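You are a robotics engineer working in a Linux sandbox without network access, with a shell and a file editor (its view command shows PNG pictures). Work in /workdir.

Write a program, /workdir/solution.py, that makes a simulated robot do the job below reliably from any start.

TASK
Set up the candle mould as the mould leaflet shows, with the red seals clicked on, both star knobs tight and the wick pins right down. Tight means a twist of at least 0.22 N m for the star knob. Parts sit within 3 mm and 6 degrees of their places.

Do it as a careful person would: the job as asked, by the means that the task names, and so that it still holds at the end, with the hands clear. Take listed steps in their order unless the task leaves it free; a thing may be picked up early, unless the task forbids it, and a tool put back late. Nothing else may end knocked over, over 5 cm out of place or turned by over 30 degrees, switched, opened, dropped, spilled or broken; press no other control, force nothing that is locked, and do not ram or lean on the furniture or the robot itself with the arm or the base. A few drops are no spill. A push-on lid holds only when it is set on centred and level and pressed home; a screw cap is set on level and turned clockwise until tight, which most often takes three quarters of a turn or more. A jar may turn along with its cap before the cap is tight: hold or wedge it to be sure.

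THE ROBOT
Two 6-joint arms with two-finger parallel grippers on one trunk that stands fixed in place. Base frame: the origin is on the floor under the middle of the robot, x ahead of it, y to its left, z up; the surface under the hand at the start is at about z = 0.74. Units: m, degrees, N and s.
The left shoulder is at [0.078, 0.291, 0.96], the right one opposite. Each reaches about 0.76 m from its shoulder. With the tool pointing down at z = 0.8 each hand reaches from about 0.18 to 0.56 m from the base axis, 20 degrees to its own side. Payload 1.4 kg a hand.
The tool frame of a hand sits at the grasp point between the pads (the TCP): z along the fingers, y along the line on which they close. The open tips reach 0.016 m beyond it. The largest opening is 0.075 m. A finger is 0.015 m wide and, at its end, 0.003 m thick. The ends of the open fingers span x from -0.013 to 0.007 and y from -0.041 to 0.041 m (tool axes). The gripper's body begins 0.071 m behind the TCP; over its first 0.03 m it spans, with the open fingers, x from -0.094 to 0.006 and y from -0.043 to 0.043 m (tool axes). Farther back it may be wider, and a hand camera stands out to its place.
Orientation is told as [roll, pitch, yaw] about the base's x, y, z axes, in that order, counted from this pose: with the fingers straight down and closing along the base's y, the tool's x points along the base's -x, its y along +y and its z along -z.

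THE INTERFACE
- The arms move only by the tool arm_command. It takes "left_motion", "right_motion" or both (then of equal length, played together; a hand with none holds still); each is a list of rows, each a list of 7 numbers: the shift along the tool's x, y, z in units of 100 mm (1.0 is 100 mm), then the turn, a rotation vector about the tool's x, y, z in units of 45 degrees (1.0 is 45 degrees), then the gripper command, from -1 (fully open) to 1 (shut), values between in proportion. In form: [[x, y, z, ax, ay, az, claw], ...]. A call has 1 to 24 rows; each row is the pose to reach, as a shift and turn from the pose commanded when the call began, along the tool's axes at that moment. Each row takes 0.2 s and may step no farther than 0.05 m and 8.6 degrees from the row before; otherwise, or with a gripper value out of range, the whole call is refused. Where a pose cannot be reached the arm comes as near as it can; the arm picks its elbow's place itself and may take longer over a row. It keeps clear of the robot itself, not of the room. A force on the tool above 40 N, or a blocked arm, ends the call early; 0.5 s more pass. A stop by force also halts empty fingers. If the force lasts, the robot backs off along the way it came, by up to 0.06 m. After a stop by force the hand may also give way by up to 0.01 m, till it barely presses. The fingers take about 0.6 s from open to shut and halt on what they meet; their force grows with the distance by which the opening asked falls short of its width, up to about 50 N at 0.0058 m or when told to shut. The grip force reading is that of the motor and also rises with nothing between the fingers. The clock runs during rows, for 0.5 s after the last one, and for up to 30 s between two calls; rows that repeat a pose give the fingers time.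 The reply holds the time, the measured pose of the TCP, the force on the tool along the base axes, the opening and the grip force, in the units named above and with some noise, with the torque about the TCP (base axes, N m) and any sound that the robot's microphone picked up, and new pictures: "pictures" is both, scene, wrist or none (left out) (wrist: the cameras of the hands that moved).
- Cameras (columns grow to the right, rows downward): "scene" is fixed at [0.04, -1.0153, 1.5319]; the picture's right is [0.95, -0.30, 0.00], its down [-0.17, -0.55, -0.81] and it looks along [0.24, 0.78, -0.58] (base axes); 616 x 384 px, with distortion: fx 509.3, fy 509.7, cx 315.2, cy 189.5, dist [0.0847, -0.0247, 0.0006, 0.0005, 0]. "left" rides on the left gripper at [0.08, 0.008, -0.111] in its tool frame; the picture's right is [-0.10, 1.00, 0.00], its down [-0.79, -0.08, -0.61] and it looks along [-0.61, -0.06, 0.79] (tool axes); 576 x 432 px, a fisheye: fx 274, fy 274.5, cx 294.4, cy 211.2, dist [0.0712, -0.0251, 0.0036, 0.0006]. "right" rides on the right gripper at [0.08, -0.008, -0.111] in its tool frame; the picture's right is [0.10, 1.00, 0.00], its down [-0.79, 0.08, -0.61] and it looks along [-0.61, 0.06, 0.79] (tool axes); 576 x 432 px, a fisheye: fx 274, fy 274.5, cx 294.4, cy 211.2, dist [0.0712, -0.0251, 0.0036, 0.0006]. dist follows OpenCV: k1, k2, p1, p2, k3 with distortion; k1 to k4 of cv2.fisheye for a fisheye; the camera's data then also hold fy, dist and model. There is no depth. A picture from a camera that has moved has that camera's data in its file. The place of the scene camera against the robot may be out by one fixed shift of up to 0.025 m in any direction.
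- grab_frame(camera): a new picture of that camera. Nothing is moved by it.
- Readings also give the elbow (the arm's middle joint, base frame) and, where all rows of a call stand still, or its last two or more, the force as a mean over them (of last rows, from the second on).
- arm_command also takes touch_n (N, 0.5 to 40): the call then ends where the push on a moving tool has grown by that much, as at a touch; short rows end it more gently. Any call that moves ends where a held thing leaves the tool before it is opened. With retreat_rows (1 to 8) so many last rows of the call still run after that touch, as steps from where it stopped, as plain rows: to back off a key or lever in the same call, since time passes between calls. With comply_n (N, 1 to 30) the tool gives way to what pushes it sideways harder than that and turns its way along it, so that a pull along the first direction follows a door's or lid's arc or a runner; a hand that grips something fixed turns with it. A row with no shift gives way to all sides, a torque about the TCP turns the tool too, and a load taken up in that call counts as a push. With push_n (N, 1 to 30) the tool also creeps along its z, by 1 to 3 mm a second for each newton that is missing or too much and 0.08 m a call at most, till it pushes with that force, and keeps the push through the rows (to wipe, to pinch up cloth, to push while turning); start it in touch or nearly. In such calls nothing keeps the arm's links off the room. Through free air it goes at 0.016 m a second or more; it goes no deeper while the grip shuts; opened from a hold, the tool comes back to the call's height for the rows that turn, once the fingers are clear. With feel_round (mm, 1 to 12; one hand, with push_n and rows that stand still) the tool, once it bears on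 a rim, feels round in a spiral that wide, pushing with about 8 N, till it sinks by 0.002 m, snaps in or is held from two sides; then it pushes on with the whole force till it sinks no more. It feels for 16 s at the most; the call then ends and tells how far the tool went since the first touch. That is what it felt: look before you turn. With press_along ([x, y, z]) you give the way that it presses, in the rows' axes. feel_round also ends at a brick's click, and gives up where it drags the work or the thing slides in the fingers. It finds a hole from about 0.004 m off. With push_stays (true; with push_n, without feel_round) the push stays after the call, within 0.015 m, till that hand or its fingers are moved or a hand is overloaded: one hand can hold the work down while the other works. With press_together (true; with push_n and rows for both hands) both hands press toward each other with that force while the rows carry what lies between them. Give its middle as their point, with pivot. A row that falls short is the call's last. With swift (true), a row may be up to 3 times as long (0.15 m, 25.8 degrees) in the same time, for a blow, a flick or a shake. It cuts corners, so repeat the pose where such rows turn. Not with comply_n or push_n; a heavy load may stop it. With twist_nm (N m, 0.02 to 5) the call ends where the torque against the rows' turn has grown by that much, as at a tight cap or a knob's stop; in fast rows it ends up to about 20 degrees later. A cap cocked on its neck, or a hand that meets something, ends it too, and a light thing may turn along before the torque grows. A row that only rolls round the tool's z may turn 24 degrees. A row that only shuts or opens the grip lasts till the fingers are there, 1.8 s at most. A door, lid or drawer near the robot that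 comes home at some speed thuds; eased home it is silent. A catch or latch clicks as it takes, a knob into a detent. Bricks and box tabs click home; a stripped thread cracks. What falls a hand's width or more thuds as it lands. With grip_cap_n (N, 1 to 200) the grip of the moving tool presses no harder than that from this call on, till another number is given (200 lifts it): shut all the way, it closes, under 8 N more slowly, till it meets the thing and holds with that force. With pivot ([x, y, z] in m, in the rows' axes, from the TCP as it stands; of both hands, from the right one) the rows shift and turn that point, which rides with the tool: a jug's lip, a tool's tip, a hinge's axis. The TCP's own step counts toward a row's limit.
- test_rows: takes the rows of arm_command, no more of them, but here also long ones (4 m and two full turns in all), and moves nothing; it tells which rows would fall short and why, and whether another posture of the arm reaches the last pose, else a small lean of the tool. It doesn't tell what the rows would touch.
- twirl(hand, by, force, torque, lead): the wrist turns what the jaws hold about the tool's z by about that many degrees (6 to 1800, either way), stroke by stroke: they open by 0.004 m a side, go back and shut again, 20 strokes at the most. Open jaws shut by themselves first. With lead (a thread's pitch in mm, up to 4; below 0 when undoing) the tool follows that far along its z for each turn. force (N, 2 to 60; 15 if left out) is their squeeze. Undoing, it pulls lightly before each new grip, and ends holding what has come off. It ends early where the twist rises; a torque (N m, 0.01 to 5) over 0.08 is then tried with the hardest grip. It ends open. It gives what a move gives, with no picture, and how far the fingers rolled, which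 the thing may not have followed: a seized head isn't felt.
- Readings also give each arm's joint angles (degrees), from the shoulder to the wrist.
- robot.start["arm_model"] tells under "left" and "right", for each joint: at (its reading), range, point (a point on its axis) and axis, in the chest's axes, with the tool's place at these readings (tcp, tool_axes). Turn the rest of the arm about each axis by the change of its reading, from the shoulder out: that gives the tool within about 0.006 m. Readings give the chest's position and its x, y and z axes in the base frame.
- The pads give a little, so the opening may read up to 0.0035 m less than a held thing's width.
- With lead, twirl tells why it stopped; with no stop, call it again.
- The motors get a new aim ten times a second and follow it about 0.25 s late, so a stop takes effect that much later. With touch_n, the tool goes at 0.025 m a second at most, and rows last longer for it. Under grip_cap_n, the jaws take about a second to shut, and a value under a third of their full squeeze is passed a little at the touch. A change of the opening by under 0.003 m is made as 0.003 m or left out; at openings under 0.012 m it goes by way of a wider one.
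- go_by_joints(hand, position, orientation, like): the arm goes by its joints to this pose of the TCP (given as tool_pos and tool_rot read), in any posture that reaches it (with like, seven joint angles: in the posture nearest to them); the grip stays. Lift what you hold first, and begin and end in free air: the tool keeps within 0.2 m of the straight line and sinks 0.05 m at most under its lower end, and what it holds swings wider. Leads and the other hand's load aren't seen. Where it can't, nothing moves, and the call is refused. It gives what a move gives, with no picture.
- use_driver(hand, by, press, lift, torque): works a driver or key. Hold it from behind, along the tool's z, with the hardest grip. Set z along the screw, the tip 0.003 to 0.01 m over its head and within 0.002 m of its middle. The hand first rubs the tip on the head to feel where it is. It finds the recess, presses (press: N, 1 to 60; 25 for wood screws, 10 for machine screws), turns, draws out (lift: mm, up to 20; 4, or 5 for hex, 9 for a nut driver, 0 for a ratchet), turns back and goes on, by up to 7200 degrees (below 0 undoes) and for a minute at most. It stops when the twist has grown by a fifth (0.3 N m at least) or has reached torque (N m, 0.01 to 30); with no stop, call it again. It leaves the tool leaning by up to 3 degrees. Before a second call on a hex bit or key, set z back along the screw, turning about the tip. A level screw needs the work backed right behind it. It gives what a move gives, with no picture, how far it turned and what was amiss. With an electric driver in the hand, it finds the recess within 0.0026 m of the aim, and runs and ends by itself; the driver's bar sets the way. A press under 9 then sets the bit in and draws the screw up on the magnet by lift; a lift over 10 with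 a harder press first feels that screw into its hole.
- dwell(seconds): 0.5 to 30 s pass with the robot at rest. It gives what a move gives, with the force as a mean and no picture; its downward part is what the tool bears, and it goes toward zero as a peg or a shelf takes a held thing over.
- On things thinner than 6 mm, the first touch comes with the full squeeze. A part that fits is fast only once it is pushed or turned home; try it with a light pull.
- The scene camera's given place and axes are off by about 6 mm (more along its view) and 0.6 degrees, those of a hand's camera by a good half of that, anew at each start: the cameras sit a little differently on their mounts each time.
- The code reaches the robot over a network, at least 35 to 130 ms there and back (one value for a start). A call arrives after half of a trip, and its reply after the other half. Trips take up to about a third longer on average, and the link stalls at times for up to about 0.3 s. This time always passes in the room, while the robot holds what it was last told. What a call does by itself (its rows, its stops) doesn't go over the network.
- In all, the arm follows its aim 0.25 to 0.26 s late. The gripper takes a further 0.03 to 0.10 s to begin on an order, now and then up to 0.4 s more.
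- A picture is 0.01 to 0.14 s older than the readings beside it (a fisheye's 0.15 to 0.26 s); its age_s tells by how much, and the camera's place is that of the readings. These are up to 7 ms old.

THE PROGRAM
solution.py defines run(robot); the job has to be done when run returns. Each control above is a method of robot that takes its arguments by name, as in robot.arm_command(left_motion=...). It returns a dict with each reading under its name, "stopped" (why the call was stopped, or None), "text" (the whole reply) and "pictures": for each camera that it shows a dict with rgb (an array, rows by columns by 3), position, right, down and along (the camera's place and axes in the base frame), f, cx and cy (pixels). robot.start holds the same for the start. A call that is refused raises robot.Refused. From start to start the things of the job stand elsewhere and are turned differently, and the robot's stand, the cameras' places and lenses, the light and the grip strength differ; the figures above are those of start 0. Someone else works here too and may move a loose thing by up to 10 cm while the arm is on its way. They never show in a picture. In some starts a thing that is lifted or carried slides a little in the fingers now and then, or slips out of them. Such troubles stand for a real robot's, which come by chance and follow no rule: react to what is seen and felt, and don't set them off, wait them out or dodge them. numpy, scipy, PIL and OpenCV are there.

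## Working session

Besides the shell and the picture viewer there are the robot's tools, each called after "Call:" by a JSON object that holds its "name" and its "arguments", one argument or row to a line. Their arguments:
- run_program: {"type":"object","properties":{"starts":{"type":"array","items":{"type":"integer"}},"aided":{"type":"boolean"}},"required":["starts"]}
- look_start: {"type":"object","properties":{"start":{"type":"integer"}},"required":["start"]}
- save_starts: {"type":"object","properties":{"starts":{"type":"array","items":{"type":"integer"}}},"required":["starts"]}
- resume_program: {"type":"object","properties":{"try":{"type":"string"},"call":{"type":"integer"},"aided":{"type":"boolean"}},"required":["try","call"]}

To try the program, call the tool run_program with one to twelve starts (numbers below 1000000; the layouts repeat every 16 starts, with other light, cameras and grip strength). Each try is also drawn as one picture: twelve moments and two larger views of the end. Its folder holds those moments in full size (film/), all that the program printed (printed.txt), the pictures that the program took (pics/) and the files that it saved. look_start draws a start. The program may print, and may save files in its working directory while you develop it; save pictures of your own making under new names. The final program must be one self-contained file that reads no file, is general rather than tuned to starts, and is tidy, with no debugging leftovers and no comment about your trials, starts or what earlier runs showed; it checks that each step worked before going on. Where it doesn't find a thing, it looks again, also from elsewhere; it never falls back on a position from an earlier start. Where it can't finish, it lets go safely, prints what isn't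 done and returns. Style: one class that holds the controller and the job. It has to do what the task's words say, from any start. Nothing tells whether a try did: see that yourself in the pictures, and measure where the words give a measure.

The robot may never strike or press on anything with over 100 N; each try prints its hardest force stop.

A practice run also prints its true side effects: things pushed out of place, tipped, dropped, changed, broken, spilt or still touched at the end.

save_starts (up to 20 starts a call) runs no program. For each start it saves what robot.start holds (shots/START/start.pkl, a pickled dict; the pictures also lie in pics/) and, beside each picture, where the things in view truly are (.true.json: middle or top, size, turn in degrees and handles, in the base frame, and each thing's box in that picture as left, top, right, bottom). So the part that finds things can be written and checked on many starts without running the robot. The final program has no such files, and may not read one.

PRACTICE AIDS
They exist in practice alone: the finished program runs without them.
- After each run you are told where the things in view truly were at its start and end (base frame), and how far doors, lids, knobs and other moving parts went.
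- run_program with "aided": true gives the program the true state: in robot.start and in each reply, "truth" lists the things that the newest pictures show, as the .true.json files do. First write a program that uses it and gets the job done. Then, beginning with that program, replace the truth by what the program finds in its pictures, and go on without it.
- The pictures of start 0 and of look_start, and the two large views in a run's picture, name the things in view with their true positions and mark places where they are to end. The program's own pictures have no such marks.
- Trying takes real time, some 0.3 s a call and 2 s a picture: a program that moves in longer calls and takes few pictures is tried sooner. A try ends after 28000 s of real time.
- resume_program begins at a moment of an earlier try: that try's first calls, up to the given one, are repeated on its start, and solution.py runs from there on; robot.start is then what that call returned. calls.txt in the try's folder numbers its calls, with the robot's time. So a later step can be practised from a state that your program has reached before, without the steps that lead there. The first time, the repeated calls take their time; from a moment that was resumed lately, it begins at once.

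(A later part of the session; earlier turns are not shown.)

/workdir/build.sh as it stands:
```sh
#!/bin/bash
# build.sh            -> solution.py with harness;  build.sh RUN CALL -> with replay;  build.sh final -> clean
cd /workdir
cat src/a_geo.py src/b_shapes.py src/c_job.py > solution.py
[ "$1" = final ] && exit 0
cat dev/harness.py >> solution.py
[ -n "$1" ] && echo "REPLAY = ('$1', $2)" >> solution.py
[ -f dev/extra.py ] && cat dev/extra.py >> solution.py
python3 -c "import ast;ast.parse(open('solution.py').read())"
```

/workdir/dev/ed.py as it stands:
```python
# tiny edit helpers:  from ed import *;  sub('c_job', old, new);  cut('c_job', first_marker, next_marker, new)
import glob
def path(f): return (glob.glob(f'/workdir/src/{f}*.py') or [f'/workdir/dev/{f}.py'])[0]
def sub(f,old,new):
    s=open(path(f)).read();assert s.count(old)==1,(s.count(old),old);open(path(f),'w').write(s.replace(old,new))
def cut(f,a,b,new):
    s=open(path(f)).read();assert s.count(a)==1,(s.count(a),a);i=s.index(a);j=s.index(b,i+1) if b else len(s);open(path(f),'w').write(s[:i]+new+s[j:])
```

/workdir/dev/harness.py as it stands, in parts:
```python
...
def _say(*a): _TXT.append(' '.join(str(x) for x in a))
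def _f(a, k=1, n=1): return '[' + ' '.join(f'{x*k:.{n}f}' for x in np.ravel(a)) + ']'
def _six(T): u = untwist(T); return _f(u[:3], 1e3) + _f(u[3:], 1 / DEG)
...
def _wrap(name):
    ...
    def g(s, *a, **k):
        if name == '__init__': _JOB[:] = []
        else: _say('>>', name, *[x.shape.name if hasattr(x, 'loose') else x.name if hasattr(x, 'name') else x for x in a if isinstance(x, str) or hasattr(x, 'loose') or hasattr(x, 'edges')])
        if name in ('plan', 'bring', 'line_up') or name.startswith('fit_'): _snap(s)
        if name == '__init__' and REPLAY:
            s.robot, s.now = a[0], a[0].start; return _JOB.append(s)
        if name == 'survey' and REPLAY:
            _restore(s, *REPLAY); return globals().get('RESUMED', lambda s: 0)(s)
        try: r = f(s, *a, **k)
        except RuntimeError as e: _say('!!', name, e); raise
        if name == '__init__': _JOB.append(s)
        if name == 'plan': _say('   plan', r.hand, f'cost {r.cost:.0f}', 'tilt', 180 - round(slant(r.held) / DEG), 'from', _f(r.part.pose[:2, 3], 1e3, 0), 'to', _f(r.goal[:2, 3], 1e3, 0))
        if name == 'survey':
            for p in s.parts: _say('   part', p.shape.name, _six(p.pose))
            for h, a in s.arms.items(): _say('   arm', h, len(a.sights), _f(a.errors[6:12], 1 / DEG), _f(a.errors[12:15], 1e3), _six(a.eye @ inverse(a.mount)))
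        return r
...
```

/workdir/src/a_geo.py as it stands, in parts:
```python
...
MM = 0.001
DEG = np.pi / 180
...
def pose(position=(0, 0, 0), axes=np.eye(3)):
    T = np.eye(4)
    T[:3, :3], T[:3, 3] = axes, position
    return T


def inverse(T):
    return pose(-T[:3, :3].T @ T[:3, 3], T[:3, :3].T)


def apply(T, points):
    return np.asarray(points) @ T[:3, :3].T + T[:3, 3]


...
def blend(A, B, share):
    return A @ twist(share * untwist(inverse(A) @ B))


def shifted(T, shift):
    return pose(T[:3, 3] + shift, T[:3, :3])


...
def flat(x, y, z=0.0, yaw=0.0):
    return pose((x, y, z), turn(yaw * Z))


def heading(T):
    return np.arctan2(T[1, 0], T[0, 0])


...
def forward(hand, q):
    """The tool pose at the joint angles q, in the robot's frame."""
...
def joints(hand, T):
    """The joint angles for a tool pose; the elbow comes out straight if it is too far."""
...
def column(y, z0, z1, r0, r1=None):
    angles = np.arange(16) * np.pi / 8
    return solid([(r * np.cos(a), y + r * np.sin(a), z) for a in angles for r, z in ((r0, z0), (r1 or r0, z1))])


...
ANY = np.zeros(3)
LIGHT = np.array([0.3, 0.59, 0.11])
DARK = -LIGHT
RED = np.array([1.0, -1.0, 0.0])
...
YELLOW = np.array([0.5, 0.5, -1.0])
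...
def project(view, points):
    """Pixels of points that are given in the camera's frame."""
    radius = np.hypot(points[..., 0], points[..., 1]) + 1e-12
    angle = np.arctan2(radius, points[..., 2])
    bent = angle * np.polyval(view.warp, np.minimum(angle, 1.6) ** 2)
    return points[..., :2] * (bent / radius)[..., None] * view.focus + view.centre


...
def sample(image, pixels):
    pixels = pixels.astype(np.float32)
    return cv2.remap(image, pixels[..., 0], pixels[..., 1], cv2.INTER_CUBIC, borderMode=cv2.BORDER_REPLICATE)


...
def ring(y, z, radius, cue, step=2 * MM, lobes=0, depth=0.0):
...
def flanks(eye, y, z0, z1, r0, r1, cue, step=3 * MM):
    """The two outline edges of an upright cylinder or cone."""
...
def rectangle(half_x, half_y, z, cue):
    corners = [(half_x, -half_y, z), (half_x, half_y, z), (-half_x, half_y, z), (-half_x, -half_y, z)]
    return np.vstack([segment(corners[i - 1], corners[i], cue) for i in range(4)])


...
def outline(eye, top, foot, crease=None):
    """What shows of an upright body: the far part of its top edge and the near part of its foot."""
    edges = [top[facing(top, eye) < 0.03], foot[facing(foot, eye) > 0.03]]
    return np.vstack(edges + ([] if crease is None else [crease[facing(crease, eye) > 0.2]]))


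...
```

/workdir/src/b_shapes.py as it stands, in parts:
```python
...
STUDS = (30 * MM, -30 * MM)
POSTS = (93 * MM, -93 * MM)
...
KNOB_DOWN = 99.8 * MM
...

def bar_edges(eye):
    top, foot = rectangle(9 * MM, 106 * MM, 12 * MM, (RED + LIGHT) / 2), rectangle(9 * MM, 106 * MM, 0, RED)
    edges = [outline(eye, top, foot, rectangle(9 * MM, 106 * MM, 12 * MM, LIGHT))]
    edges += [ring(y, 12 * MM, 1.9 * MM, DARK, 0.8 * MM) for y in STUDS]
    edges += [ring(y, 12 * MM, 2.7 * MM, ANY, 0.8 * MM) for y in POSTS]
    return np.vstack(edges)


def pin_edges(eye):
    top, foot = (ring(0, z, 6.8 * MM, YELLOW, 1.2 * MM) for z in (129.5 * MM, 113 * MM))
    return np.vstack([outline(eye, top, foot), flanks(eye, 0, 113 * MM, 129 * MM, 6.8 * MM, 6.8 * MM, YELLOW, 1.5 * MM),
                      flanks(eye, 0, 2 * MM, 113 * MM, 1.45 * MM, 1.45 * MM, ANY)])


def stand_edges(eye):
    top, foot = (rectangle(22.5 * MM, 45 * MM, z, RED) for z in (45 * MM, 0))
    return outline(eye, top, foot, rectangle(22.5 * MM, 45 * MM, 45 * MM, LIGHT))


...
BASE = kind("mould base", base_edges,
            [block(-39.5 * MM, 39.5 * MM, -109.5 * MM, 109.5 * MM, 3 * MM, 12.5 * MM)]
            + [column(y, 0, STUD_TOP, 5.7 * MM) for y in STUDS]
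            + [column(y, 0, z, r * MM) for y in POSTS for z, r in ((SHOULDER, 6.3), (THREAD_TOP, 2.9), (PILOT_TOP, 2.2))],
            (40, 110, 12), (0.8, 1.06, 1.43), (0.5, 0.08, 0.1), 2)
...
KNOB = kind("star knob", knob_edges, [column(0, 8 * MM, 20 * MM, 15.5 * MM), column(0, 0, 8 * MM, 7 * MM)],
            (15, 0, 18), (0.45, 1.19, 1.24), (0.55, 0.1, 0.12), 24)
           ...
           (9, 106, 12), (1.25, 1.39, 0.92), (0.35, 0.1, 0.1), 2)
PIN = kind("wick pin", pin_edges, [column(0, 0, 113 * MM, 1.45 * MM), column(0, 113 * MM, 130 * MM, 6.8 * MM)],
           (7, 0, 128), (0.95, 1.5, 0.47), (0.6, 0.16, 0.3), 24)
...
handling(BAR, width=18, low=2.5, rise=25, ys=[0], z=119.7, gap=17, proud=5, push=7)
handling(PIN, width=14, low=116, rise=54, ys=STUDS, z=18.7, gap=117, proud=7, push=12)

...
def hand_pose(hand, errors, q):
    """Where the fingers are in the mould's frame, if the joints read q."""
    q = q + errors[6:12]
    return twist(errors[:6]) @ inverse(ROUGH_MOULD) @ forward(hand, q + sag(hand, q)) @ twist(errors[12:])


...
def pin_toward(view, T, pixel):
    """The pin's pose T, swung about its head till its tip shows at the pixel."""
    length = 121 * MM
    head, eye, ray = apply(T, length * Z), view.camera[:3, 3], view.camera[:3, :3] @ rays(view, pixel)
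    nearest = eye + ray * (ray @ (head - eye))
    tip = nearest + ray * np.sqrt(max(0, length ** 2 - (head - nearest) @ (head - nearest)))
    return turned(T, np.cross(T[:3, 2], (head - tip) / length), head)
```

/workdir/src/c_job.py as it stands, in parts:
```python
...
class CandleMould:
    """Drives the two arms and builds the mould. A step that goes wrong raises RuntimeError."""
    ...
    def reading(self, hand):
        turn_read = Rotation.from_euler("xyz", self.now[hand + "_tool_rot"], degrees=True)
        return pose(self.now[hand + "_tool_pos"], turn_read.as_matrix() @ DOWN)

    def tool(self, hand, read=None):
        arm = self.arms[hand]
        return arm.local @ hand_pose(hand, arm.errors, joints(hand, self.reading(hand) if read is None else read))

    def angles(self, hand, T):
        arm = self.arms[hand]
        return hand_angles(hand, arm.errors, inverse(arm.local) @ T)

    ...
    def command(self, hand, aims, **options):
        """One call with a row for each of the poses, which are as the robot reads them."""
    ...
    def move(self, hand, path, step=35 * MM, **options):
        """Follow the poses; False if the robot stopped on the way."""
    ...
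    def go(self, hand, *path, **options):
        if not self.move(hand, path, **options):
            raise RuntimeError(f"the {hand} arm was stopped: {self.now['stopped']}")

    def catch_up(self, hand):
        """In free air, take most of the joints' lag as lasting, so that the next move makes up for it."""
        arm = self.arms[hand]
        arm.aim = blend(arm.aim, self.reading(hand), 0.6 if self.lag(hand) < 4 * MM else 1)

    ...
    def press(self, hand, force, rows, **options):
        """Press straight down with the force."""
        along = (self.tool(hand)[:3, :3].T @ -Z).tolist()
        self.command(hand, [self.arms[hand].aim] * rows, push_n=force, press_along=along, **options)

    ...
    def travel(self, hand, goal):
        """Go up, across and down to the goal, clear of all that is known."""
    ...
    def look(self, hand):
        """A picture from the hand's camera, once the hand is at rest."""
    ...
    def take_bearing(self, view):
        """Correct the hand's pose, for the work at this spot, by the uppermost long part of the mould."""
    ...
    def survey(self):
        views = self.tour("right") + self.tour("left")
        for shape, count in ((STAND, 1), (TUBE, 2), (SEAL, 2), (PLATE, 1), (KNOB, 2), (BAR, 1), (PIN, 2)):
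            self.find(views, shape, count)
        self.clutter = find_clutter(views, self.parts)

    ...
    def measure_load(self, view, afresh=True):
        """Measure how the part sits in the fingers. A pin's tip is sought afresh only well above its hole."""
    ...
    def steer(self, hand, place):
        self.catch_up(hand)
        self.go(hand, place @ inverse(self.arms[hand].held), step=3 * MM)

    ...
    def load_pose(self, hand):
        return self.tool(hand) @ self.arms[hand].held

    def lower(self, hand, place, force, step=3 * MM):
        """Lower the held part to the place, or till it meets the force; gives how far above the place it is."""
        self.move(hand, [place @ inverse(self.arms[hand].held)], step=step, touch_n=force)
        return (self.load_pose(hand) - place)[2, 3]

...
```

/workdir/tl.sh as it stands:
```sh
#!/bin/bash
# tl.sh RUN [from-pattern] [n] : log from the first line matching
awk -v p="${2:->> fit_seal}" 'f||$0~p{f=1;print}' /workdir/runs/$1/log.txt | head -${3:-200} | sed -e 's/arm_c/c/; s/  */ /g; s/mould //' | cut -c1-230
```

View /workdir/v/a.png

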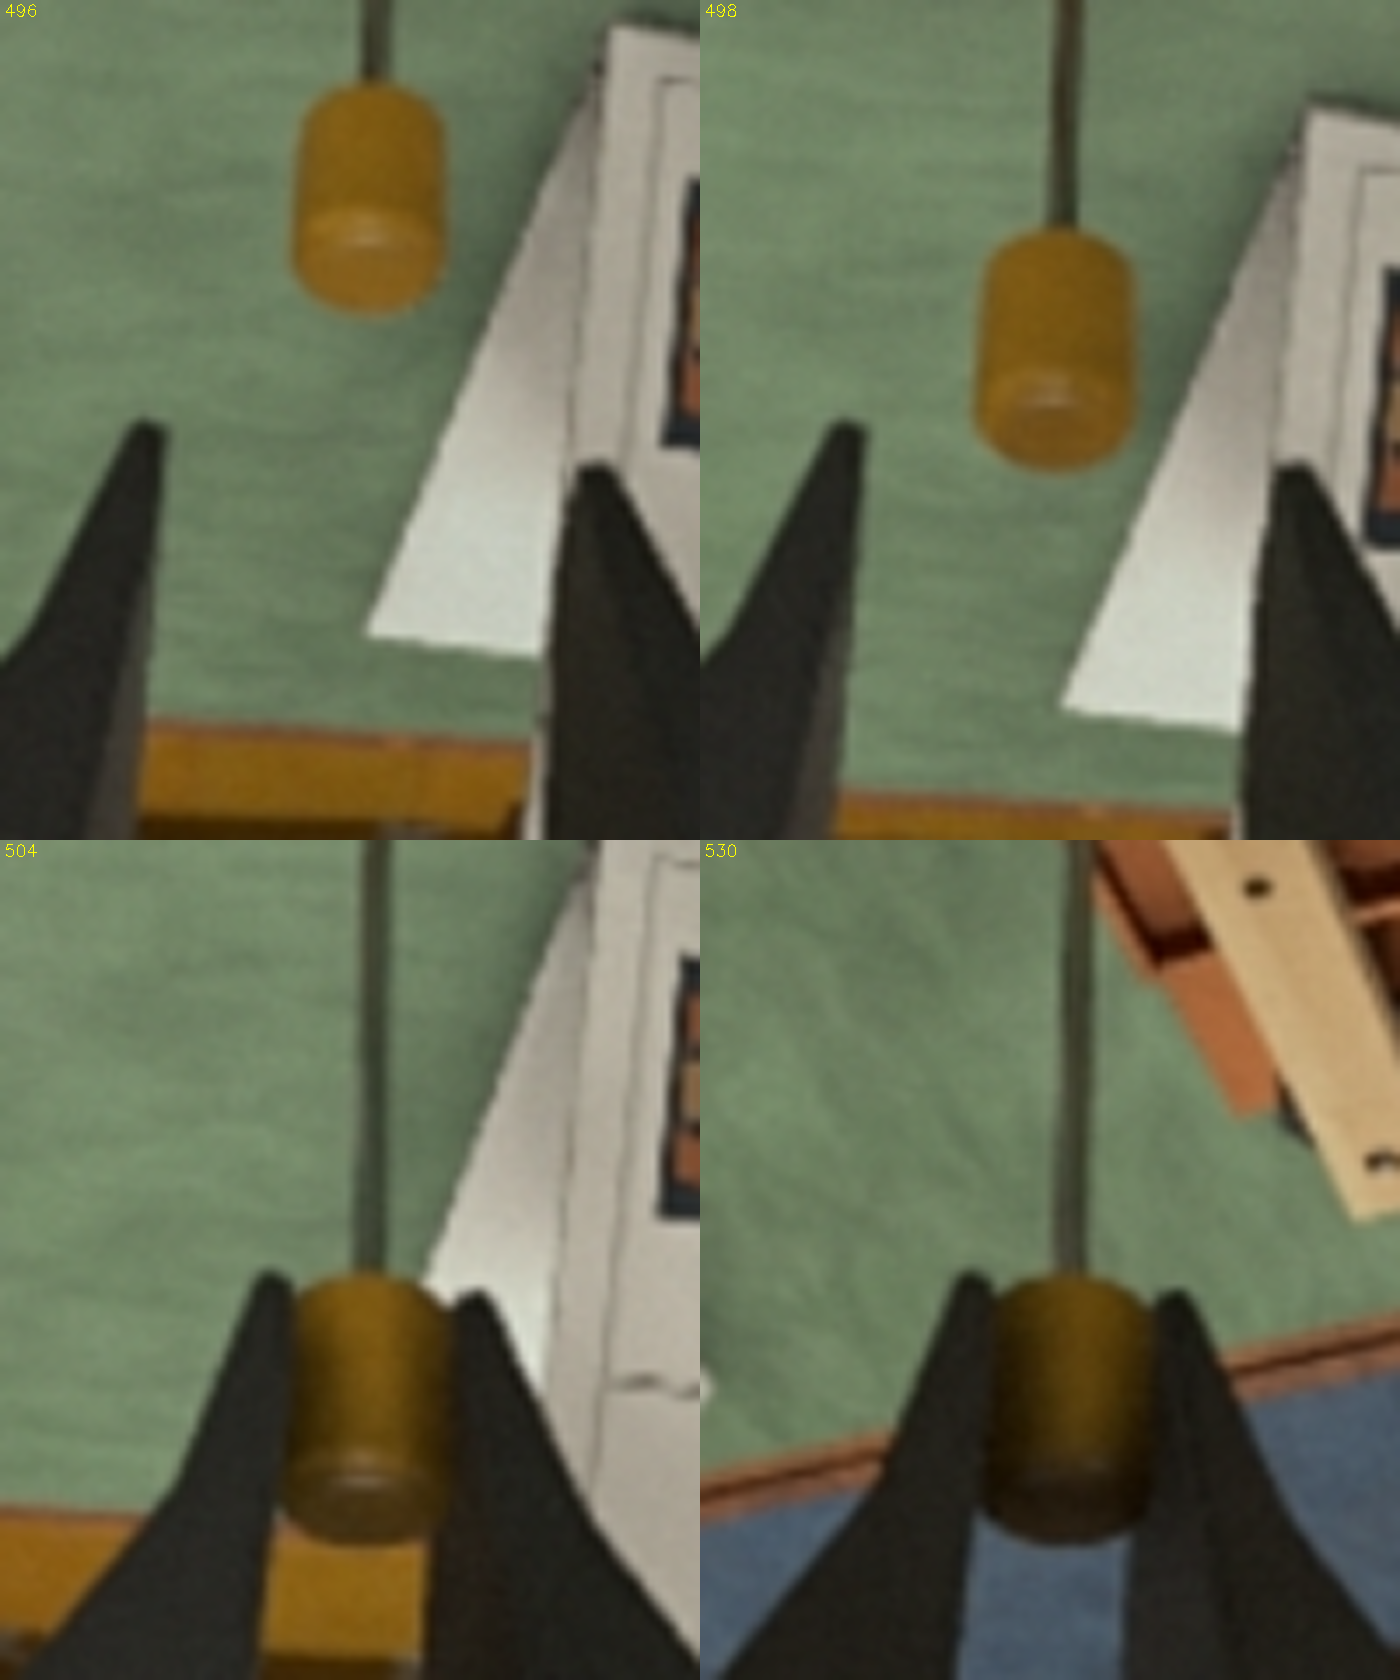

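```bash
cd /workdir && python3 - <<'EOF'
import sys; sys.path.insert(0,'dev')
from ed import *
cut('b_shapes','def pin_edges','def stand_edges','''def pin_edges(eye):
    top, foot = (ring(0, z, 6.8 * MM, YELLOW, 1.2 * MM) for z in (128.3 * MM, 112 * MM))
    return np.vstack([outline(eye, top, foot), flanks(eye, 0, 112 * MM, 128 * MM, 6.8 * MM, 6.8 * MM, YELLOW, 1.5 * MM),
                      flanks(eye, 0, 2 * MM, 112 * MM, 1.45 * MM, 1.45 * MM, ANY)])


''')
sub('b_shapes','[column(0, 0, 113 * MM, 1.45 * MM), column(0, 113 * MM, 130 * MM, 6.8 * MM)]','[column(0, 0, 112 * MM, 1.45 * MM), column(0, 112 * MM, 129 * MM, 6.8 * MM)]')
sub('b_shapes','low=116, rise=54, ys=STUDS, z=18.7, gap=117','low=115, rise=54, ys=STUDS, z=19.8, gap=116')
sub('b_shapes','length = 121 * MM','length = 120 * MM')
EOF
cat > dev/extra.py <<'EOF'


def dot(view, p):
    u = project(view, apply(inverse(view.camera), p)); g = u + np.stack(np.meshgrid(np.arange(-5, 5.1, .25), np.arange(-5, 5.1, .25)), -1)
    a = sample(view.colour[..., 0].copy(), g); w = np.maximum(np.median(a) * .45 - a, 0)
    return u, (g * w[..., None]).sum((0, 1)) / w.sum()
def _run(robot):
    s = CandleMould(robot); s.survey(); hand = 'right'; arm = s.arms[hand]
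    arm.gripped = arm.gripped @ pose(1.2 * MM * Z); arm.held = arm.held @ pose(1.2 * MM * Z)
    goal = flat(0, -.03, .0198, 60 * DEG)
    def see(tag, afresh=False):
        v = s.look(hand); raw = v.tool @ arm.held; s.take_bearing(v); s.measure_load(v, afresh)
        u, c = dot(v, (0, -.03, .1317)); u2, c2 = dot(v, (0, .03, .1317))
        _say('  ##', tag, 'tip', _six(v.tool @ arm.held), 'hole', _f(c), _f(c - u, 1, 2), _f(c2 - u2, 1, 2), 'tip px', _f(arm.tip, 1, 2))
    for k, off in enumerate([(0, 0), (2, 0), (0, 2), (-2, -1)]):
        s.steer(hand, shifted(goal, .126 * Z)); see('high', True)
        for _ in range(3):
            s.steer(hand, shifted(goal, (off[0] * MM, off[1] * MM, .115))); see('near')
        h = s.lower(hand, shifted(goal, (off[0] * MM, off[1] * MM, .104)), 3); see(f'touch {h*1e3:.1f}')
        s.press(hand, 8, 4, feel_round=3); see('felt')
        s.go(hand, shifted(s.tool(hand), (.146 - s.load_pose(hand)[2, 3]) * Z), step=5 * MM)
EOF
./build.sh 018_start5 525
```

```text
(no output)
```

Call:
{"name": "resume_program", "arguments": {
  "try": "018_start5",
  "call": 525,
  "aided": true
}}

```text
start 5: the program ran to its end; ended at 1092 s after 54 calls; force stops 0; side effects: cm pin is still touched; picture: runs/019_start5/film.png
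truly, at the start (base frame, m): mould tube middle [0.554, 0.018, 0.78], turned 177.0 degrees; wick pin middle [0.563, -0.378, 0.811], turned -91.0 degrees; mould tube middle [0.551, -0.169, 0.78], turned -17.0 degrees; wick pin middle [0.56, -0.425, 0.811], turned -91.0 degrees; pouring plate middle [0.3, -0.059, 0.747], turned 60.0 degrees; wick bar middle [0.325, -0.332, 0.746], turned -94.0 degrees; mould seal middle [0.305, 0.095, 0.75], turned -57.0 degrees; star knob middle [0.543, -0.311, 0.75], turned -68.0 degrees; mould seal middle [0.451, -0.001, 0.75], turned -95.0 degrees; star knob middle [0.417, -0.431, 0.75], turned 174.0 degrees; scrap tray middle [0.42, -0.61, 0.752], turned -90.0 degrees; wing nut middle [0.46, -0.726, 0.885], turned -90.0 degrees; pin block middle [0.562, -0.401, 0.762], turned -92.0 degrees; mould base middle [0.435, -0.175, 0.806], turned -90.0 degrees; brass link middle [0.513, 0.363, 0.76], turned -90.0 degrees; reed cap middle [0.46, -0.855, 0.863], turned -90.0 degrees
truly, at the end (base frame, m): mould tube middle [0.435, -0.145, 0.794], turned 148.0 degrees; wick pin middle [0.431, -0.214, 0.946], turned -29.0 degrees; mould tube middle [0.435, -0.205, 0.794], turned 104.0 degrees; wick pin middle [0.56, -0.425, 0.811], turned -92.0 degrees; pouring plate middle [0.436, -0.174, 0.842], turned 90.0 degrees; wick bar middle [0.435, -0.176, 0.866], turned 90.0 degrees; star knob middle [0.435, -0.082, 0.85], turned -130.0 degrees; mould seal middle [0.435, -0.205, 0.764], turned -134.0 degrees; star knob middle [0.435, -0.268, 0.85], turned 110.0 degrees; mould base middle [0.435, -0.175, 0.806], turned -90.0 degrees; pin block middle [0.562, -0.401, 0.762], turned -92.0 degrees; mould leaflet middle [0.759, -0.136, 0.873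], turned -97.0 degrees; brass link middle [0.513, 0.407, 0.76], turned -90.0 degrees; brass link middle [0.513, 0.363, 0.76], turned -90.0 degrees
solution.py:1359: RuntimeWarning: invalid value encountered in divide
  return u, (g * w[..., None]).sum((0, 1)) / w.sum()
```

```bash
cd /workdir && ./tl.sh 019_start5 RESUME 400 | grep -v "fit \|c1P\|true" | cut -c1-330; grep feel_round runs/019_start5/log.txt | cut -c150-
```

```text
RESUME ('018_start5', 525)
>> survey
#526 981s r c4 [-2.7 -35.6 274.7] [60 -21 0] load[0.5 -29.8 145.8][-0.0 -0.2 60.0] F [-1 -1 -2] [0.02 0.01 -0.01] w12.5 56N 
 ## high tip [0.4 -30.8 145.8][-0.2 0.0 59.9] hole [305.7 72.0] [0.57 -0.51] [0.53 -0.51] tip px [304.14 80.31]
#528 984s r c4 [-3.5 -36.2 263.5] [60 -20 1] load[-1.6 -31.2 134.6][0.0 0.5 59.9] F [2 1 0] [-0.01 0.00 0.03] w12.5 56N 
 ## near tip [-1.6 -31.3 134.3][0.0 0.5 59.9] hole [nan nan] [nan nan] [0.40 -0.44] tip px [304.14 80.31]
#530 985s r c1 [-3.6 -36.3 263.2] [60 -20 1] load[-1.7 -31.3 134.3][0.0 0.5 59.9] F [2 0 1] [0.00 0.00 -0.02] w12.5 56N 
 ## near tip [-1.5 -31.3 134.4][0.0 0.4 59.9] hole [nan nan] [nan nan] [0.28 -0.31] tip px [304.14 80.31]
#532 987s r c1 [-2.9 -36.3 263.3] [60 -21 0] load[0.6 -30.8 134.5][-0.1 -0.3 59.9] F [1 1 1] [-0.03 0.00 -0.01] w12.5 56N 
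 ## near tip [0.7 -30.3 134.7][-0.2 -0.3 59.9] hole [305.5 78.0] [0.41 -0.39] [0.24 -0.13] tip px [304.14 80.31]
#534 989s r c4 {'touch_n': 3} [-2.7 -35.5 254.5] [60 -21 0] load[0.8 -29.7 125.7][-0.0 -0.3 59.8] F [-1 -1 1] [0.02 0.00 -0.03] w12.5 56N 
 ## touch 1.9 tip [1.1 -29.3 125.6][-0.0 -0.3 59.9] hole [nan nan] [nan nan] [0.13 0.00] tip px [304.14 80.31]
#536 1002s r c4 {'push_n': 8, 'press_along': [0.36, -0.0, 0.93], 'feel_round': 3} [-3.4 -34.5 174.0] [60 -21 0] load[-0.0 -28.4 45.2][0.1 -0.3 60.0] F [0 -0 1] [-0.02 0.04 -0.01] w12.5 56N 
 ## felt tip [0.6 -29.0 45.3][0.1 -0.3 60.0] hole [nan nan] [nan nan] [-4.61 4.14] tip px [304.14 80.31]
#538 1008s r c21 [-1.5 -34.6 275.4] [60 -21 -0] load[2.5 -28.6 146.6][-0.0 -0.6 60.0] F [-1 -0 -2] [0.01 -0.01 0.02] w12.5 56N 
#539 1009s r c1 [-2.3 -35.3 275.2] [60 -21 0] load[1.1 -29.6 146.4][-0.0 -0.2 59.9] F [0 -1 1] [0.02 -0.01 -0.02] w12.5 56N 
 ## high tip [0.1 -29.3 146.0][0.0 -0.3 59.8] hole [304.6 70.9] [0.47 -0.30] [0.49 -0.35] tip px [304.14 80.46]
#541 1011s r c4 [-3.0 -35.6 263.4] [60 -21 0] load[-0.5 -29.9 134.4][0.1 0.1 59.7] F [-1 -0 0] [-0.01 0.00 -0.03] w12.5 56N 
 ## near tip [-0.8 -29.9 134.6][0.2 0.1 59.8] hole [303.9 78.0] [0.67 -0.92] [0.73 -0.69] tip px [304.14 80.46]
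#543 1012s r c1 [-0.3 -34.5 262.7] [60 -21 0] load[2.1 -29.3 133.8][-0.0 0.2 60.1] F [-2 0 -1] [0.03 0.01 -0.02] w12.5 56N 
 ## near tip [2.4 -29.8 133.8][0.0 0.2 60.0] hole [307.5 77.7] [0.70 -0.41] [0.51 -0.57] tip px [304.14 80.46]
#545 1014s r c1 [-0.1 -35.2 262.8] [60 -21 0] load[2.3 -29.9 133.9][0.0 0.2 60.0] F [-2 0 -1] [0.03 -0.01 -0.03] w12.5 56N 
 ## near tip [2.4 -29.8 133.8][-0.0 0.2 60.0] hole [307.4 77.7] [0.63 -0.31] [0.47 -0.47] tip px [304.14 80.46]
#547 1016s r c4 {'touch_n': 3} [-1.3 -35.0 258.1] [60 -20 1] load[0.7 -29.7 129.1][0.1 0.4 60.1] F [1 -0 -2] [0.02 0.00 -0.02] w12.5 56N stopped in row 4 (right hand): the force on the tool changed by as much as was asked; the com
 ## touch 5.3 tip [1.8 -29.6 130.4][0.1 0.2 60.0] hole [306.9 79.7] [0.99 -0.39] [0.34 -0.14] tip px [304.14 80.46]
#550 1030s r c4 {'push_n': 8, 'press_along': [0.35, -0.01, 0.94], 'feel_round': 3} [-2.0 -34.9 180.0] [60 -21 1] load[-0.0 -29.2 51.1][0.3 0.3 60.1] F [-1 0 0] [0.00 0.02 -0.02] w12.5 56N 
 ## felt tip [0.6 -29.3 51.3][0.2 0.3 60.0] hole [nan nan] [nan nan] [nan nan] tip px [304.14 80.46]
#552 1036s r c19 [-1.7 -35.3 274.3] [60 -21 0] load[1.1 -29.9 145.5][-0.0 0.0 59.9] F [-3 -0 -1] [-0.02 -0.03 0.03] w12.5 56N 
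#553 1036s r c1 [-1.9 -35.1 274.5] [60 -21 0] load[0.9 -29.7 145.7][-0.0 0.0 59.9] F [0 0 1] [0.04 -0.05 0.01] w12.5 56N 
 ## high tip [0.6 -29.3 145.4][0.1 -0.2 60.1] hole [304.9 71.8] [0.39 -0.21] [0.50 -0.28] tip px [304.13 81.08]
#555 1039s r c4 [-3.9 -33.9 263.3] [60 -20 1] load[-2.0 -28.0 134.3][0.3 0.3 60.4] F [3 1 1] [0.06 0.04 0.01] w12.5 56N 
 ## near tip [-1.7 -29.7 133.6][0.4 0.2 60.2] hole [302.1 80.1] [0.07 -0.18] [0.30 -0.25] tip px [304.13 81.08]
#557 1040s r c1 [-3.8 -34.3 262.5] [60 -20 -0] load[-0.2 -29.2 133.6][-0.3 -0.2 59.9] F [1 0 1] [0.04 -0.01 0.02] w12.5 56N 
 ## near tip [-0.2 -28.6 133.7][-0.3 -0.2 60.0] hole [303.2 78.5] [-0.11 -0.07] [0.12 -0.13] tip px [304.13 81.08]
#559 1042s r c1 [-2.0 -33.9 264.9] [60 -21 -0] load[2.0 -28.5 136.0][-0.3 -0.5 59.9] F [-2 -0 -1] [-0.01 -0.01 0.02] w12.5 56N 
 ## near tip [1.9 -28.2 136.4][-0.3 -0.4 60.0] hole [305.6 75.7] [0.16 -0.02] [0.19 -0.15] tip px [304.13 81.08]
#561 1044s r c4 {'touch_n': 3} [-2.6 -34.0 254.7] [60 -20 0] load[0.3 -29.0 125.7][-0.2 0.1 59.9] F [1 1 -0] [0.01 -0.01 0.00] w12.5 56N 
 ## touch 1.9 tip [0.3 -28.9 125.7][-0.2 0.1 60.1] hole [303.4 83.4] [-0.44 -0.30] [0.49 -0.52] tip px [304.13 81.08]
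#563 1057s r c4 {'push_n': 8, 'press_along': [0.35, -0.0, 0.94], 'feel_round': 3} [-3.6 -34.1 174.9] [60 -20 0] load[-0.6 -29.0 46.0][-0.2 0.0 60.2] F [0 0 1] [0.00 0.00 -0.01] w12.5 56N 
 ## felt tip [0.5 -29.1 46.4][-0.2 0.1 60.0] hole [nan nan] [nan nan] [-4.66 4.19] tip px [304.13 81.08]
#565 1063s r c20 [-1.2 -33.9 274.6] [60 -20 -0] load[2.5 -28.9 145.7][-0.3 -0.3 60.0] F [-2 0 -0] [0.00 -0.04 -0.03] w12.5 55N 
#566 1064s r c1 [-2.3 -34.9 273.9] [60 -20 -0] load[0.8 -30.1 145.0][-0.3 0.0 59.7] F [1 0 1] [0.01 -0.01 0.01] w12.5 56N 
 ## high tip [-0.1 -28.9 144.7][-0.2 -0.0 59.7] hole [303.8 72.4] [0.08 0.00] [0.16 -0.09] tip px [304.13 81.04]
#568 1066s r c4 [-6.7 -36.5 262.7] [59 -20 0] load[-4.7 -31.7 133.7][-0.0 0.5 59.6] F [2 1 1] [-0.04 0.00 0.01] w12.5 55N 
 ## near tip [-5.1 -31.7 133.6][-0.0 0.5 59.5] hole [299.4 83.5] [0.00 -0.04] [-0.07 0.02] tip px [304.13 81.04]
#570 1067s r c1 [-5.2 -37.3 263.9] [60 -20 0] load[-2.4 -32.0 134.9][-0.0 0.1 59.8] F [-2 -0 -1] [0.02 -0.01 -0.01] w12.5 56N 
 ## near tip [-2.3 -31.9 135.2][0.0 -0.0 59.8] hole [302.0 81.5] [-0.56 -0.04] [0.21 0.04] tip px [304.13 81.04]
#572 1069s r c1 [-4.2 -36.2 264.5] [60 -20 0] load[-1.3 -30.9 135.6][-0.0 -0.1 59.9] F [-2 -1 -2] [-0.01 0.00 -0.02] w12.5 56N 
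 ## near tip [-0.9 -32.1 134.3][-0.1 0.0 60.3] hole [nan nan] [nan nan] [0.44 -0.68] tip px [304.13 81.04]
#575 1072s r c4 {'touch_n': 3} [-4.1 -37.3 259.5] [60 -20 0] load[-1.8 -32.2 130.5][0.0 0.3 60.2] F [-2 -0 -2] [0.04 0.01 0.00] w12.5 56N stopped in row 3 (right hand): the force on the tool changed by as much as was asked; the co
 ## touch 6.7 tip [-1.0 -31.8 130.6][-0.0 -0.0 60.2] hole [nan nan] [nan nan] [0.33 -0.49] tip px [304.13 81.04]
#577 1090s r c4 {'push_n': 8, 'press_along': [0.35, -0.0, 0.94], 'feel_round': 3} [-3.5 -41.4 258.1] [60 -22 0] load[2.0 -32.3 129.5][0.9 -1.9 59.8] F [1 1 10] [0.03 0.06 0.02] w12.5 56N the right tool went since the first touch: 
 ## felt tip [1.9 -31.5 131.2][0.9 -2.0 60.2] hole [nan nan] [nan nan] [-0.53 -1.85] tip px [304.13 81.04]
#579 1092s r c3 [-5.2 -43.1 269.8] [60 -21 0] load[-1.9 -35.8 141.0][0.6 -0.7 60.5] F [-1 -1 -2] [0.03 0.01 -0.03] w12.5 56N 
cpu 2.409246574
.0] F [0 -0 1] [-0.02 0.04 -0.01] w12.5 56N  
.1] F [-1 0 0] [0.00 0.02 -0.02] w12.5 56N  
.2] F [0 0 1] [0.00 0.00 -0.01] w12.5 56N  
.8] F [1 1 10] [0.03 0.06 0.02] w12.5 56N  the right tool went since the first touch: [0.001, -0.0013, -0.0002]
```

```bash
cd /workdir && python3 - <<'EOF'
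import sys; sys.path.insert(0,'dev')
from ed import *
cut('b_shapes','def bar_edges','def pin_edges','''def bar_edges(eye):
    top, foot = rectangle(9 * MM, 106 * MM, 12 * MM, (RED + 3 * LIGHT) / 3), rectangle(9 * MM, 106 * MM, 0, RED)
    edges = [outline(eye, top, foot, rectangle(9 * MM, 106 * MM, 12 * MM, LIGHT))]
    edges += [ring(y, 12 * MM, 1.9 * MM, DARK, 0.8 * MM) for y in STUDS]
    edges += [ring(y, 12 * MM, 2.7 * MM, ANY, 0.8 * MM) for y in POSTS]
    return np.vstack(edges)


''')
EOF
cat > dev/extra.py <<'EOF'


def _run(robot):
    s = CandleMould(robot); s.survey(); hand = 'right'; arm = s.arms[hand]
    rng = np.random.default_rng(0)
    def lagq(): return _f(joints(hand, arm.true) - joints(hand, s.reading(hand)), 1 / DEG, 2)
    for yaw in (60, -20):
      goal = flat(0, -.03, .150, yaw * DEG)
      s.travel(hand, shifted(goal, .01 * Z) @ inverse(arm.held))
      for mode in ('single', 'hop', 'diag', 'shake'):
        out = []
        for k in range(3):
            g = shifted(goal, np.r_[rng.normal(0, 2 * MM, 2), 0]); T = g @ inverse(arm.held)
            s.catch_up(hand); s.go(hand, shifted(T, .012 * Z)); s.go(hand, T, step=3 * MM); row = []
            for i in range(4):
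                s.command(hand, [arm.aim]); row.append(_f((s.load_pose(hand) - g)[:2, 3], 1e3))
                if i == 3: break
                arm.aim = blend(arm.aim, s.reading(hand), 0.6 if mode == 'single' else 0.8)
                q = s.angles(hand, T); dq = s.angles(hand, shifted(T, .01 * Z)) - q
                if mode == 'single': s.go(hand, T, step=3 * MM)
                if mode == 'hop': s.go(hand, shifted(T, .01 * Z), shifted(T, .01 * Z), T, step=4 * MM)
                if mode == 'diag':
                    B = hand_pose(hand, arm.errors, q + np.sign(dq) * np.maximum(abs(dq), .8 * DEG)); B = arm.local @ B; s.go(hand, B, B, T, step=4 * MM)
                if mode == 'shake':
                    s.command(hand, [forward(hand, q + np.sign(dq) * a * DEG * np.array([.6, .5, .6, 1, 1, 1])) for a in (1, 1, -.7, -.7, .5, .5, -.3, -.3, .15, 0)])
            s.move(hand, [shifted(T, -.006 * Z)], step=3 * MM, touch_n=8); row.append('-> ' + _f((s.load_pose(hand) - g)[:2, 3], 1e3))
            _say('  ##', yaw, mode, ' '.join(row))
EOF
sed -i '/def lagq/d' dev/extra.py; ./build.sh 018_start5 525
```

```text
(no output)
```

Call:
{"name": "resume_program", "arguments": {
  "try": "018_start5",
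  "call": 525,
  "aided": true
}}

```text
start 5: the program ran to its end; ended at 1262 s after 242 calls; force stops 0; side effects: cm pin is still touched; picture: runs/020_start5/film.png
truly, at the start (base frame, m): mould tube middle [0.554, 0.018, 0.78], turned 177.0 degrees; wick pin middle [0.563, -0.378, 0.811], turned -91.0 degrees; mould tube middle [0.551, -0.169, 0.78], turned -17.0 degrees; wick pin middle [0.56, -0.425, 0.811], turned -91.0 degrees; pouring plate middle [0.3, -0.059, 0.747], turned 60.0 degrees; wick bar middle [0.325, -0.332, 0.746], turned -94.0 degrees; mould seal middle [0.305, 0.095, 0.75], turned -57.0 degrees; star knob middle [0.543, -0.311, 0.75], turned -68.0 degrees; mould seal middle [0.451, -0.001, 0.75], turned -95.0 degrees; star knob middle [0.417, -0.431, 0.75], turned 174.0 degrees; scrap tray middle [0.42, -0.61, 0.752], turned -90.0 degrees; wing nut middle [0.46, -0.726, 0.885], turned -90.0 degrees; pin block middle [0.562, -0.401, 0.762], turned -92.0 degrees; mould base middle [0.435, -0.175, 0.806], turned -90.0 degrees; brass link middle [0.513, 0.363, 0.76], turned -90.0 degrees; reed cap middle [0.46, -0.855, 0.863], turned -90.0 degrees
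truly, at the end (base frame, m): mould tube middle [0.435, -0.145, 0.794], turned 148.0 degrees; wick pin middle [0.436, -0.2, 0.951], turned -110.0 degrees; mould tube middle [0.435, -0.205, 0.794], turned 104.0 degrees; wick pin middle [0.56, -0.425, 0.811], turned -92.0 degrees; pouring plate middle [0.436, -0.174, 0.842], turned 90.0 degrees; wick bar middle [0.435, -0.176, 0.866], turned 90.0 degrees; mould seal middle [0.435, -0.145, 0.765], turned -135.0 degrees; star knob middle [0.435, -0.082, 0.85], turned -130.0 degrees; mould seal middle [0.435, -0.205, 0.764], turned -134.0 degrees; star knob middle [0.435, -0.268, 0.85], turned 110.0 degrees; mould base middle [0.435, -0.175, 0.806], turned -90.0 degrees; pin block middle [0.562, -0.401, 0.762], turned -92.0 degrees; mould leaflet middle [0.759, -0.136, 0.873], turned -97.0 degrees; brass link middle [0.513, 0.407, 0.76], turned -90.0 degrees; brass link middle [0.513, 0.363, 0.76], turned -90.0 degrees
```

```bash
cd /workdir && grep "##" runs/020_start5/log.txt
```

```text
  ## 60 single [-2.1 -1.4] [-1.7 -0.9] [-0.8 -0.3] [-0.4 0.8] -> [0.5 0.7]
  ## 60 single [0.2 0.1] [0.2 0.1] [0.8 0.1] [0.6 -0.0] -> [-1.1 -0.3]
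  ## 60 single [-1.0 -0.1] [-0.6 -0.3] [-0.8 0.3] [0.2 0.2] -> [0.4 0.1]
  ## 60 hop [0.5 0.0] [0.7 -0.7] [-1.0 -0.1] [1.4 0.3] -> [1.5 -0.2]
  ## 60 hop [-0.3 0.2] [-0.5 0.3] [-0.2 -0.3] [-0.6 -0.9] -> [-0.6 -0.8]
  ## 60 hop [-0.1 0.3] [0.8 0.9] [-1.0 -0.1] [0.2 0.9] -> [0.7 0.1]
  ## 60 diag [-0.3 -0.1] [0.2 -0.1] [0.2 0.2] [0.2 0.1] -> [0.0 0.3]
  ## 60 diag [0.0 -0.1] [-0.3 -0.5] [-0.1 -0.2] [0.0 1.1] -> [0.7 0.6]
  ## 60 diag [0.8 -0.2] [-1.0 -0.0] [-0.5 0.5] [0.5 -0.4] -> [0.2 0.5]
  ## 60 shake [-0.4 -0.5] [1.0 0.5] [1.6 -1.6] [-0.9 -0.3] -> [-1.5 -0.5]
  ## 60 shake [-0.5 0.5] [1.0 0.3] [-1.4 0.3] [0.9 -1.0] -> [-0.7 -1.9]
  ## 60 shake [-0.8 -0.2] [2.2 1.4] [-0.2 0.2] [-0.7 -0.3] -> [-1.0 -0.2]
  ## -20 single [-0.9 -0.6] [-1.0 -0.2] [-0.0 0.0] [0.8 0.5] -> [-0.2 0.4]
  ## -20 single [-0.2 0.4] [-0.4 0.0] [0.4 -0.8] [0.5 -0.6] -> [0.8 0.1]
  ## -20 single [-0.1 -0.5] [-0.1 -0.5] [-0.0 -0.2] [0.7 -0.6] -> [0.6 -0.4]
  ## -20 hop [-0.6 -0.1] [0.5 -0.7] [-0.6 0.1] [0.7 0.2] -> [0.3 0.4]
  ## -20 hop [-1.2 0.9] [-0.1 0.4] [0.1 -0.3] [1.0 -0.8] -> [1.1 -0.9]
  ## -20 hop [-0.5 0.1] [0.5 0.4] [0.2 0.0] [0.5 -0.5] -> [1.0 -1.1]
  ## -20 diag [-0.1 -0.2] [-0.6 0.9] [-0.1 -0.3] [-1.5 -0.5] -> [-0.1 -0.8]
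  ## -20 diag [-1.2 0.9] [-0.8 0.3] [1.0 -0.0] [-0.0 0.5] -> [-0.1 0.6]
  ## -20 diag [0.2 -0.1] [-0.7 -0.2] [0.5 -0.6] [-0.5 1.1] -> [0.4 0.5]
  ## -20 shake [0.3 1.5] [1.3 -1.1] [-1.2 -0.7] [1.4 0.3] -> [0.2 -0.6]
  ## -20 shake [0.5 0.0] [1.3 0.1] [-0.5 -0.1] [0.0 0.4] -> [-0.5 0.1]
  ## -20 shake [-1.2 -0.2] [1.0 0.6] [0.1 -0.5] [0.2 0.4] -> [-1.0 -0.3]
```

```bash
cd /workdir && cat > dev/extra.py <<'EOF'


def RESUMED(s):
    for a in s.arms.values():
        a.gripped = a.tip = None
    for p in s.parts:
        if not p.loose and p.shape is not BASE:
            near = min(p.shape.places, key=lambda T: abs(T[1, 3] - p.pose[1, 3]))
            p.pose = flat(*near[:2, 3], KNOB_DOWN if p.shape is KNOB else near[2, 3], 0 if p.shape.long else heading(p.pose))
        if p.shape is PIN: p.pose[2, 3] += 1.2 * MM
EOF
python3 - <<'EOF'
import sys; sys.path.insert(0,'/workdir/dev')
from ed import *
sub('harness',"        if name == 'plan': _say","        if name == 'line_up': _say('   lined', _six(s.load_pose(a[0])))\n        if name == 'plan': _say")
EOF
./build.sh 015_start5 493
```

```text
(no output)
```

Call:
{"name": "resume_program", "arguments": {
  "try": "015_start5",
  "call": 493,
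  "aided": true
}}

```text
start 5: the program ran to its end; ended at 1027 s after 52 calls; force stops 0; side effects: none; picture: runs/021_start5/film.png
truly, at the start (base frame, m): mould tube middle [0.554, 0.018, 0.78], turned 177.0 degrees; wick pin middle [0.563, -0.378, 0.811], turned -91.0 degrees; mould tube middle [0.551, -0.169, 0.78], turned -17.0 degrees; wick pin middle [0.56, -0.425, 0.811], turned -91.0 degrees; pouring plate middle [0.3, -0.059, 0.747], turned 60.0 degrees; wick bar middle [0.325, -0.332, 0.746], turned -94.0 degrees; mould seal middle [0.305, 0.095, 0.75], turned -57.0 degrees; star knob middle [0.543, -0.311, 0.75], turned -68.0 degrees; mould seal middle [0.451, -0.001, 0.75], turned -95.0 degrees; star knob middle [0.417, -0.431, 0.75], turned 174.0 degrees; scrap tray middle [0.42, -0.61, 0.752], turned -90.0 degrees; wing nut middle [0.46, -0.726, 0.885], turned -90.0 degrees; pin block middle [0.562, -0.401, 0.762], turned -92.0 degrees; mould base middle [0.435, -0.175, 0.806], turned -90.0 degrees; brass link middle [0.513, 0.363, 0.76], turned -90.0 degrees; reed cap middle [0.46, -0.855, 0.863], turned -90.0 degrees
truly, at the end (base frame, m): mould tube middle [0.435, -0.145, 0.794], turned 148.0 degrees; wick pin middle [0.435, -0.205, 0.825], turned -75.0 degrees; mould tube middle [0.435, -0.205, 0.794], turned 104.0 degrees; wick pin middle [0.435, -0.146, 0.825], turned -45.0 degrees; pouring plate middle [0.436, -0.174, 0.842], turned 90.0 degrees; wick bar middle [0.435, -0.176, 0.866], turned 90.0 degrees; star knob middle [0.435, -0.082, 0.85], turned -130.0 degrees; star knob middle [0.435, -0.268, 0.85], turned 110.0 degrees; scrap tray middle [0.42, -0.61, 0.752], turned -90.0 degrees; wing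 nut middle [0.46, -0.726, 0.885], turned -90.0 degrees; brass link middle [0.513, 0.407, 0.76], turned -90.0 degrees; brass link middle [0.513, 0.363, 0.76], turned -90.0 degrees; pin block middle [0.562, -0.401, 0.762], turned -91.0 degrees
```

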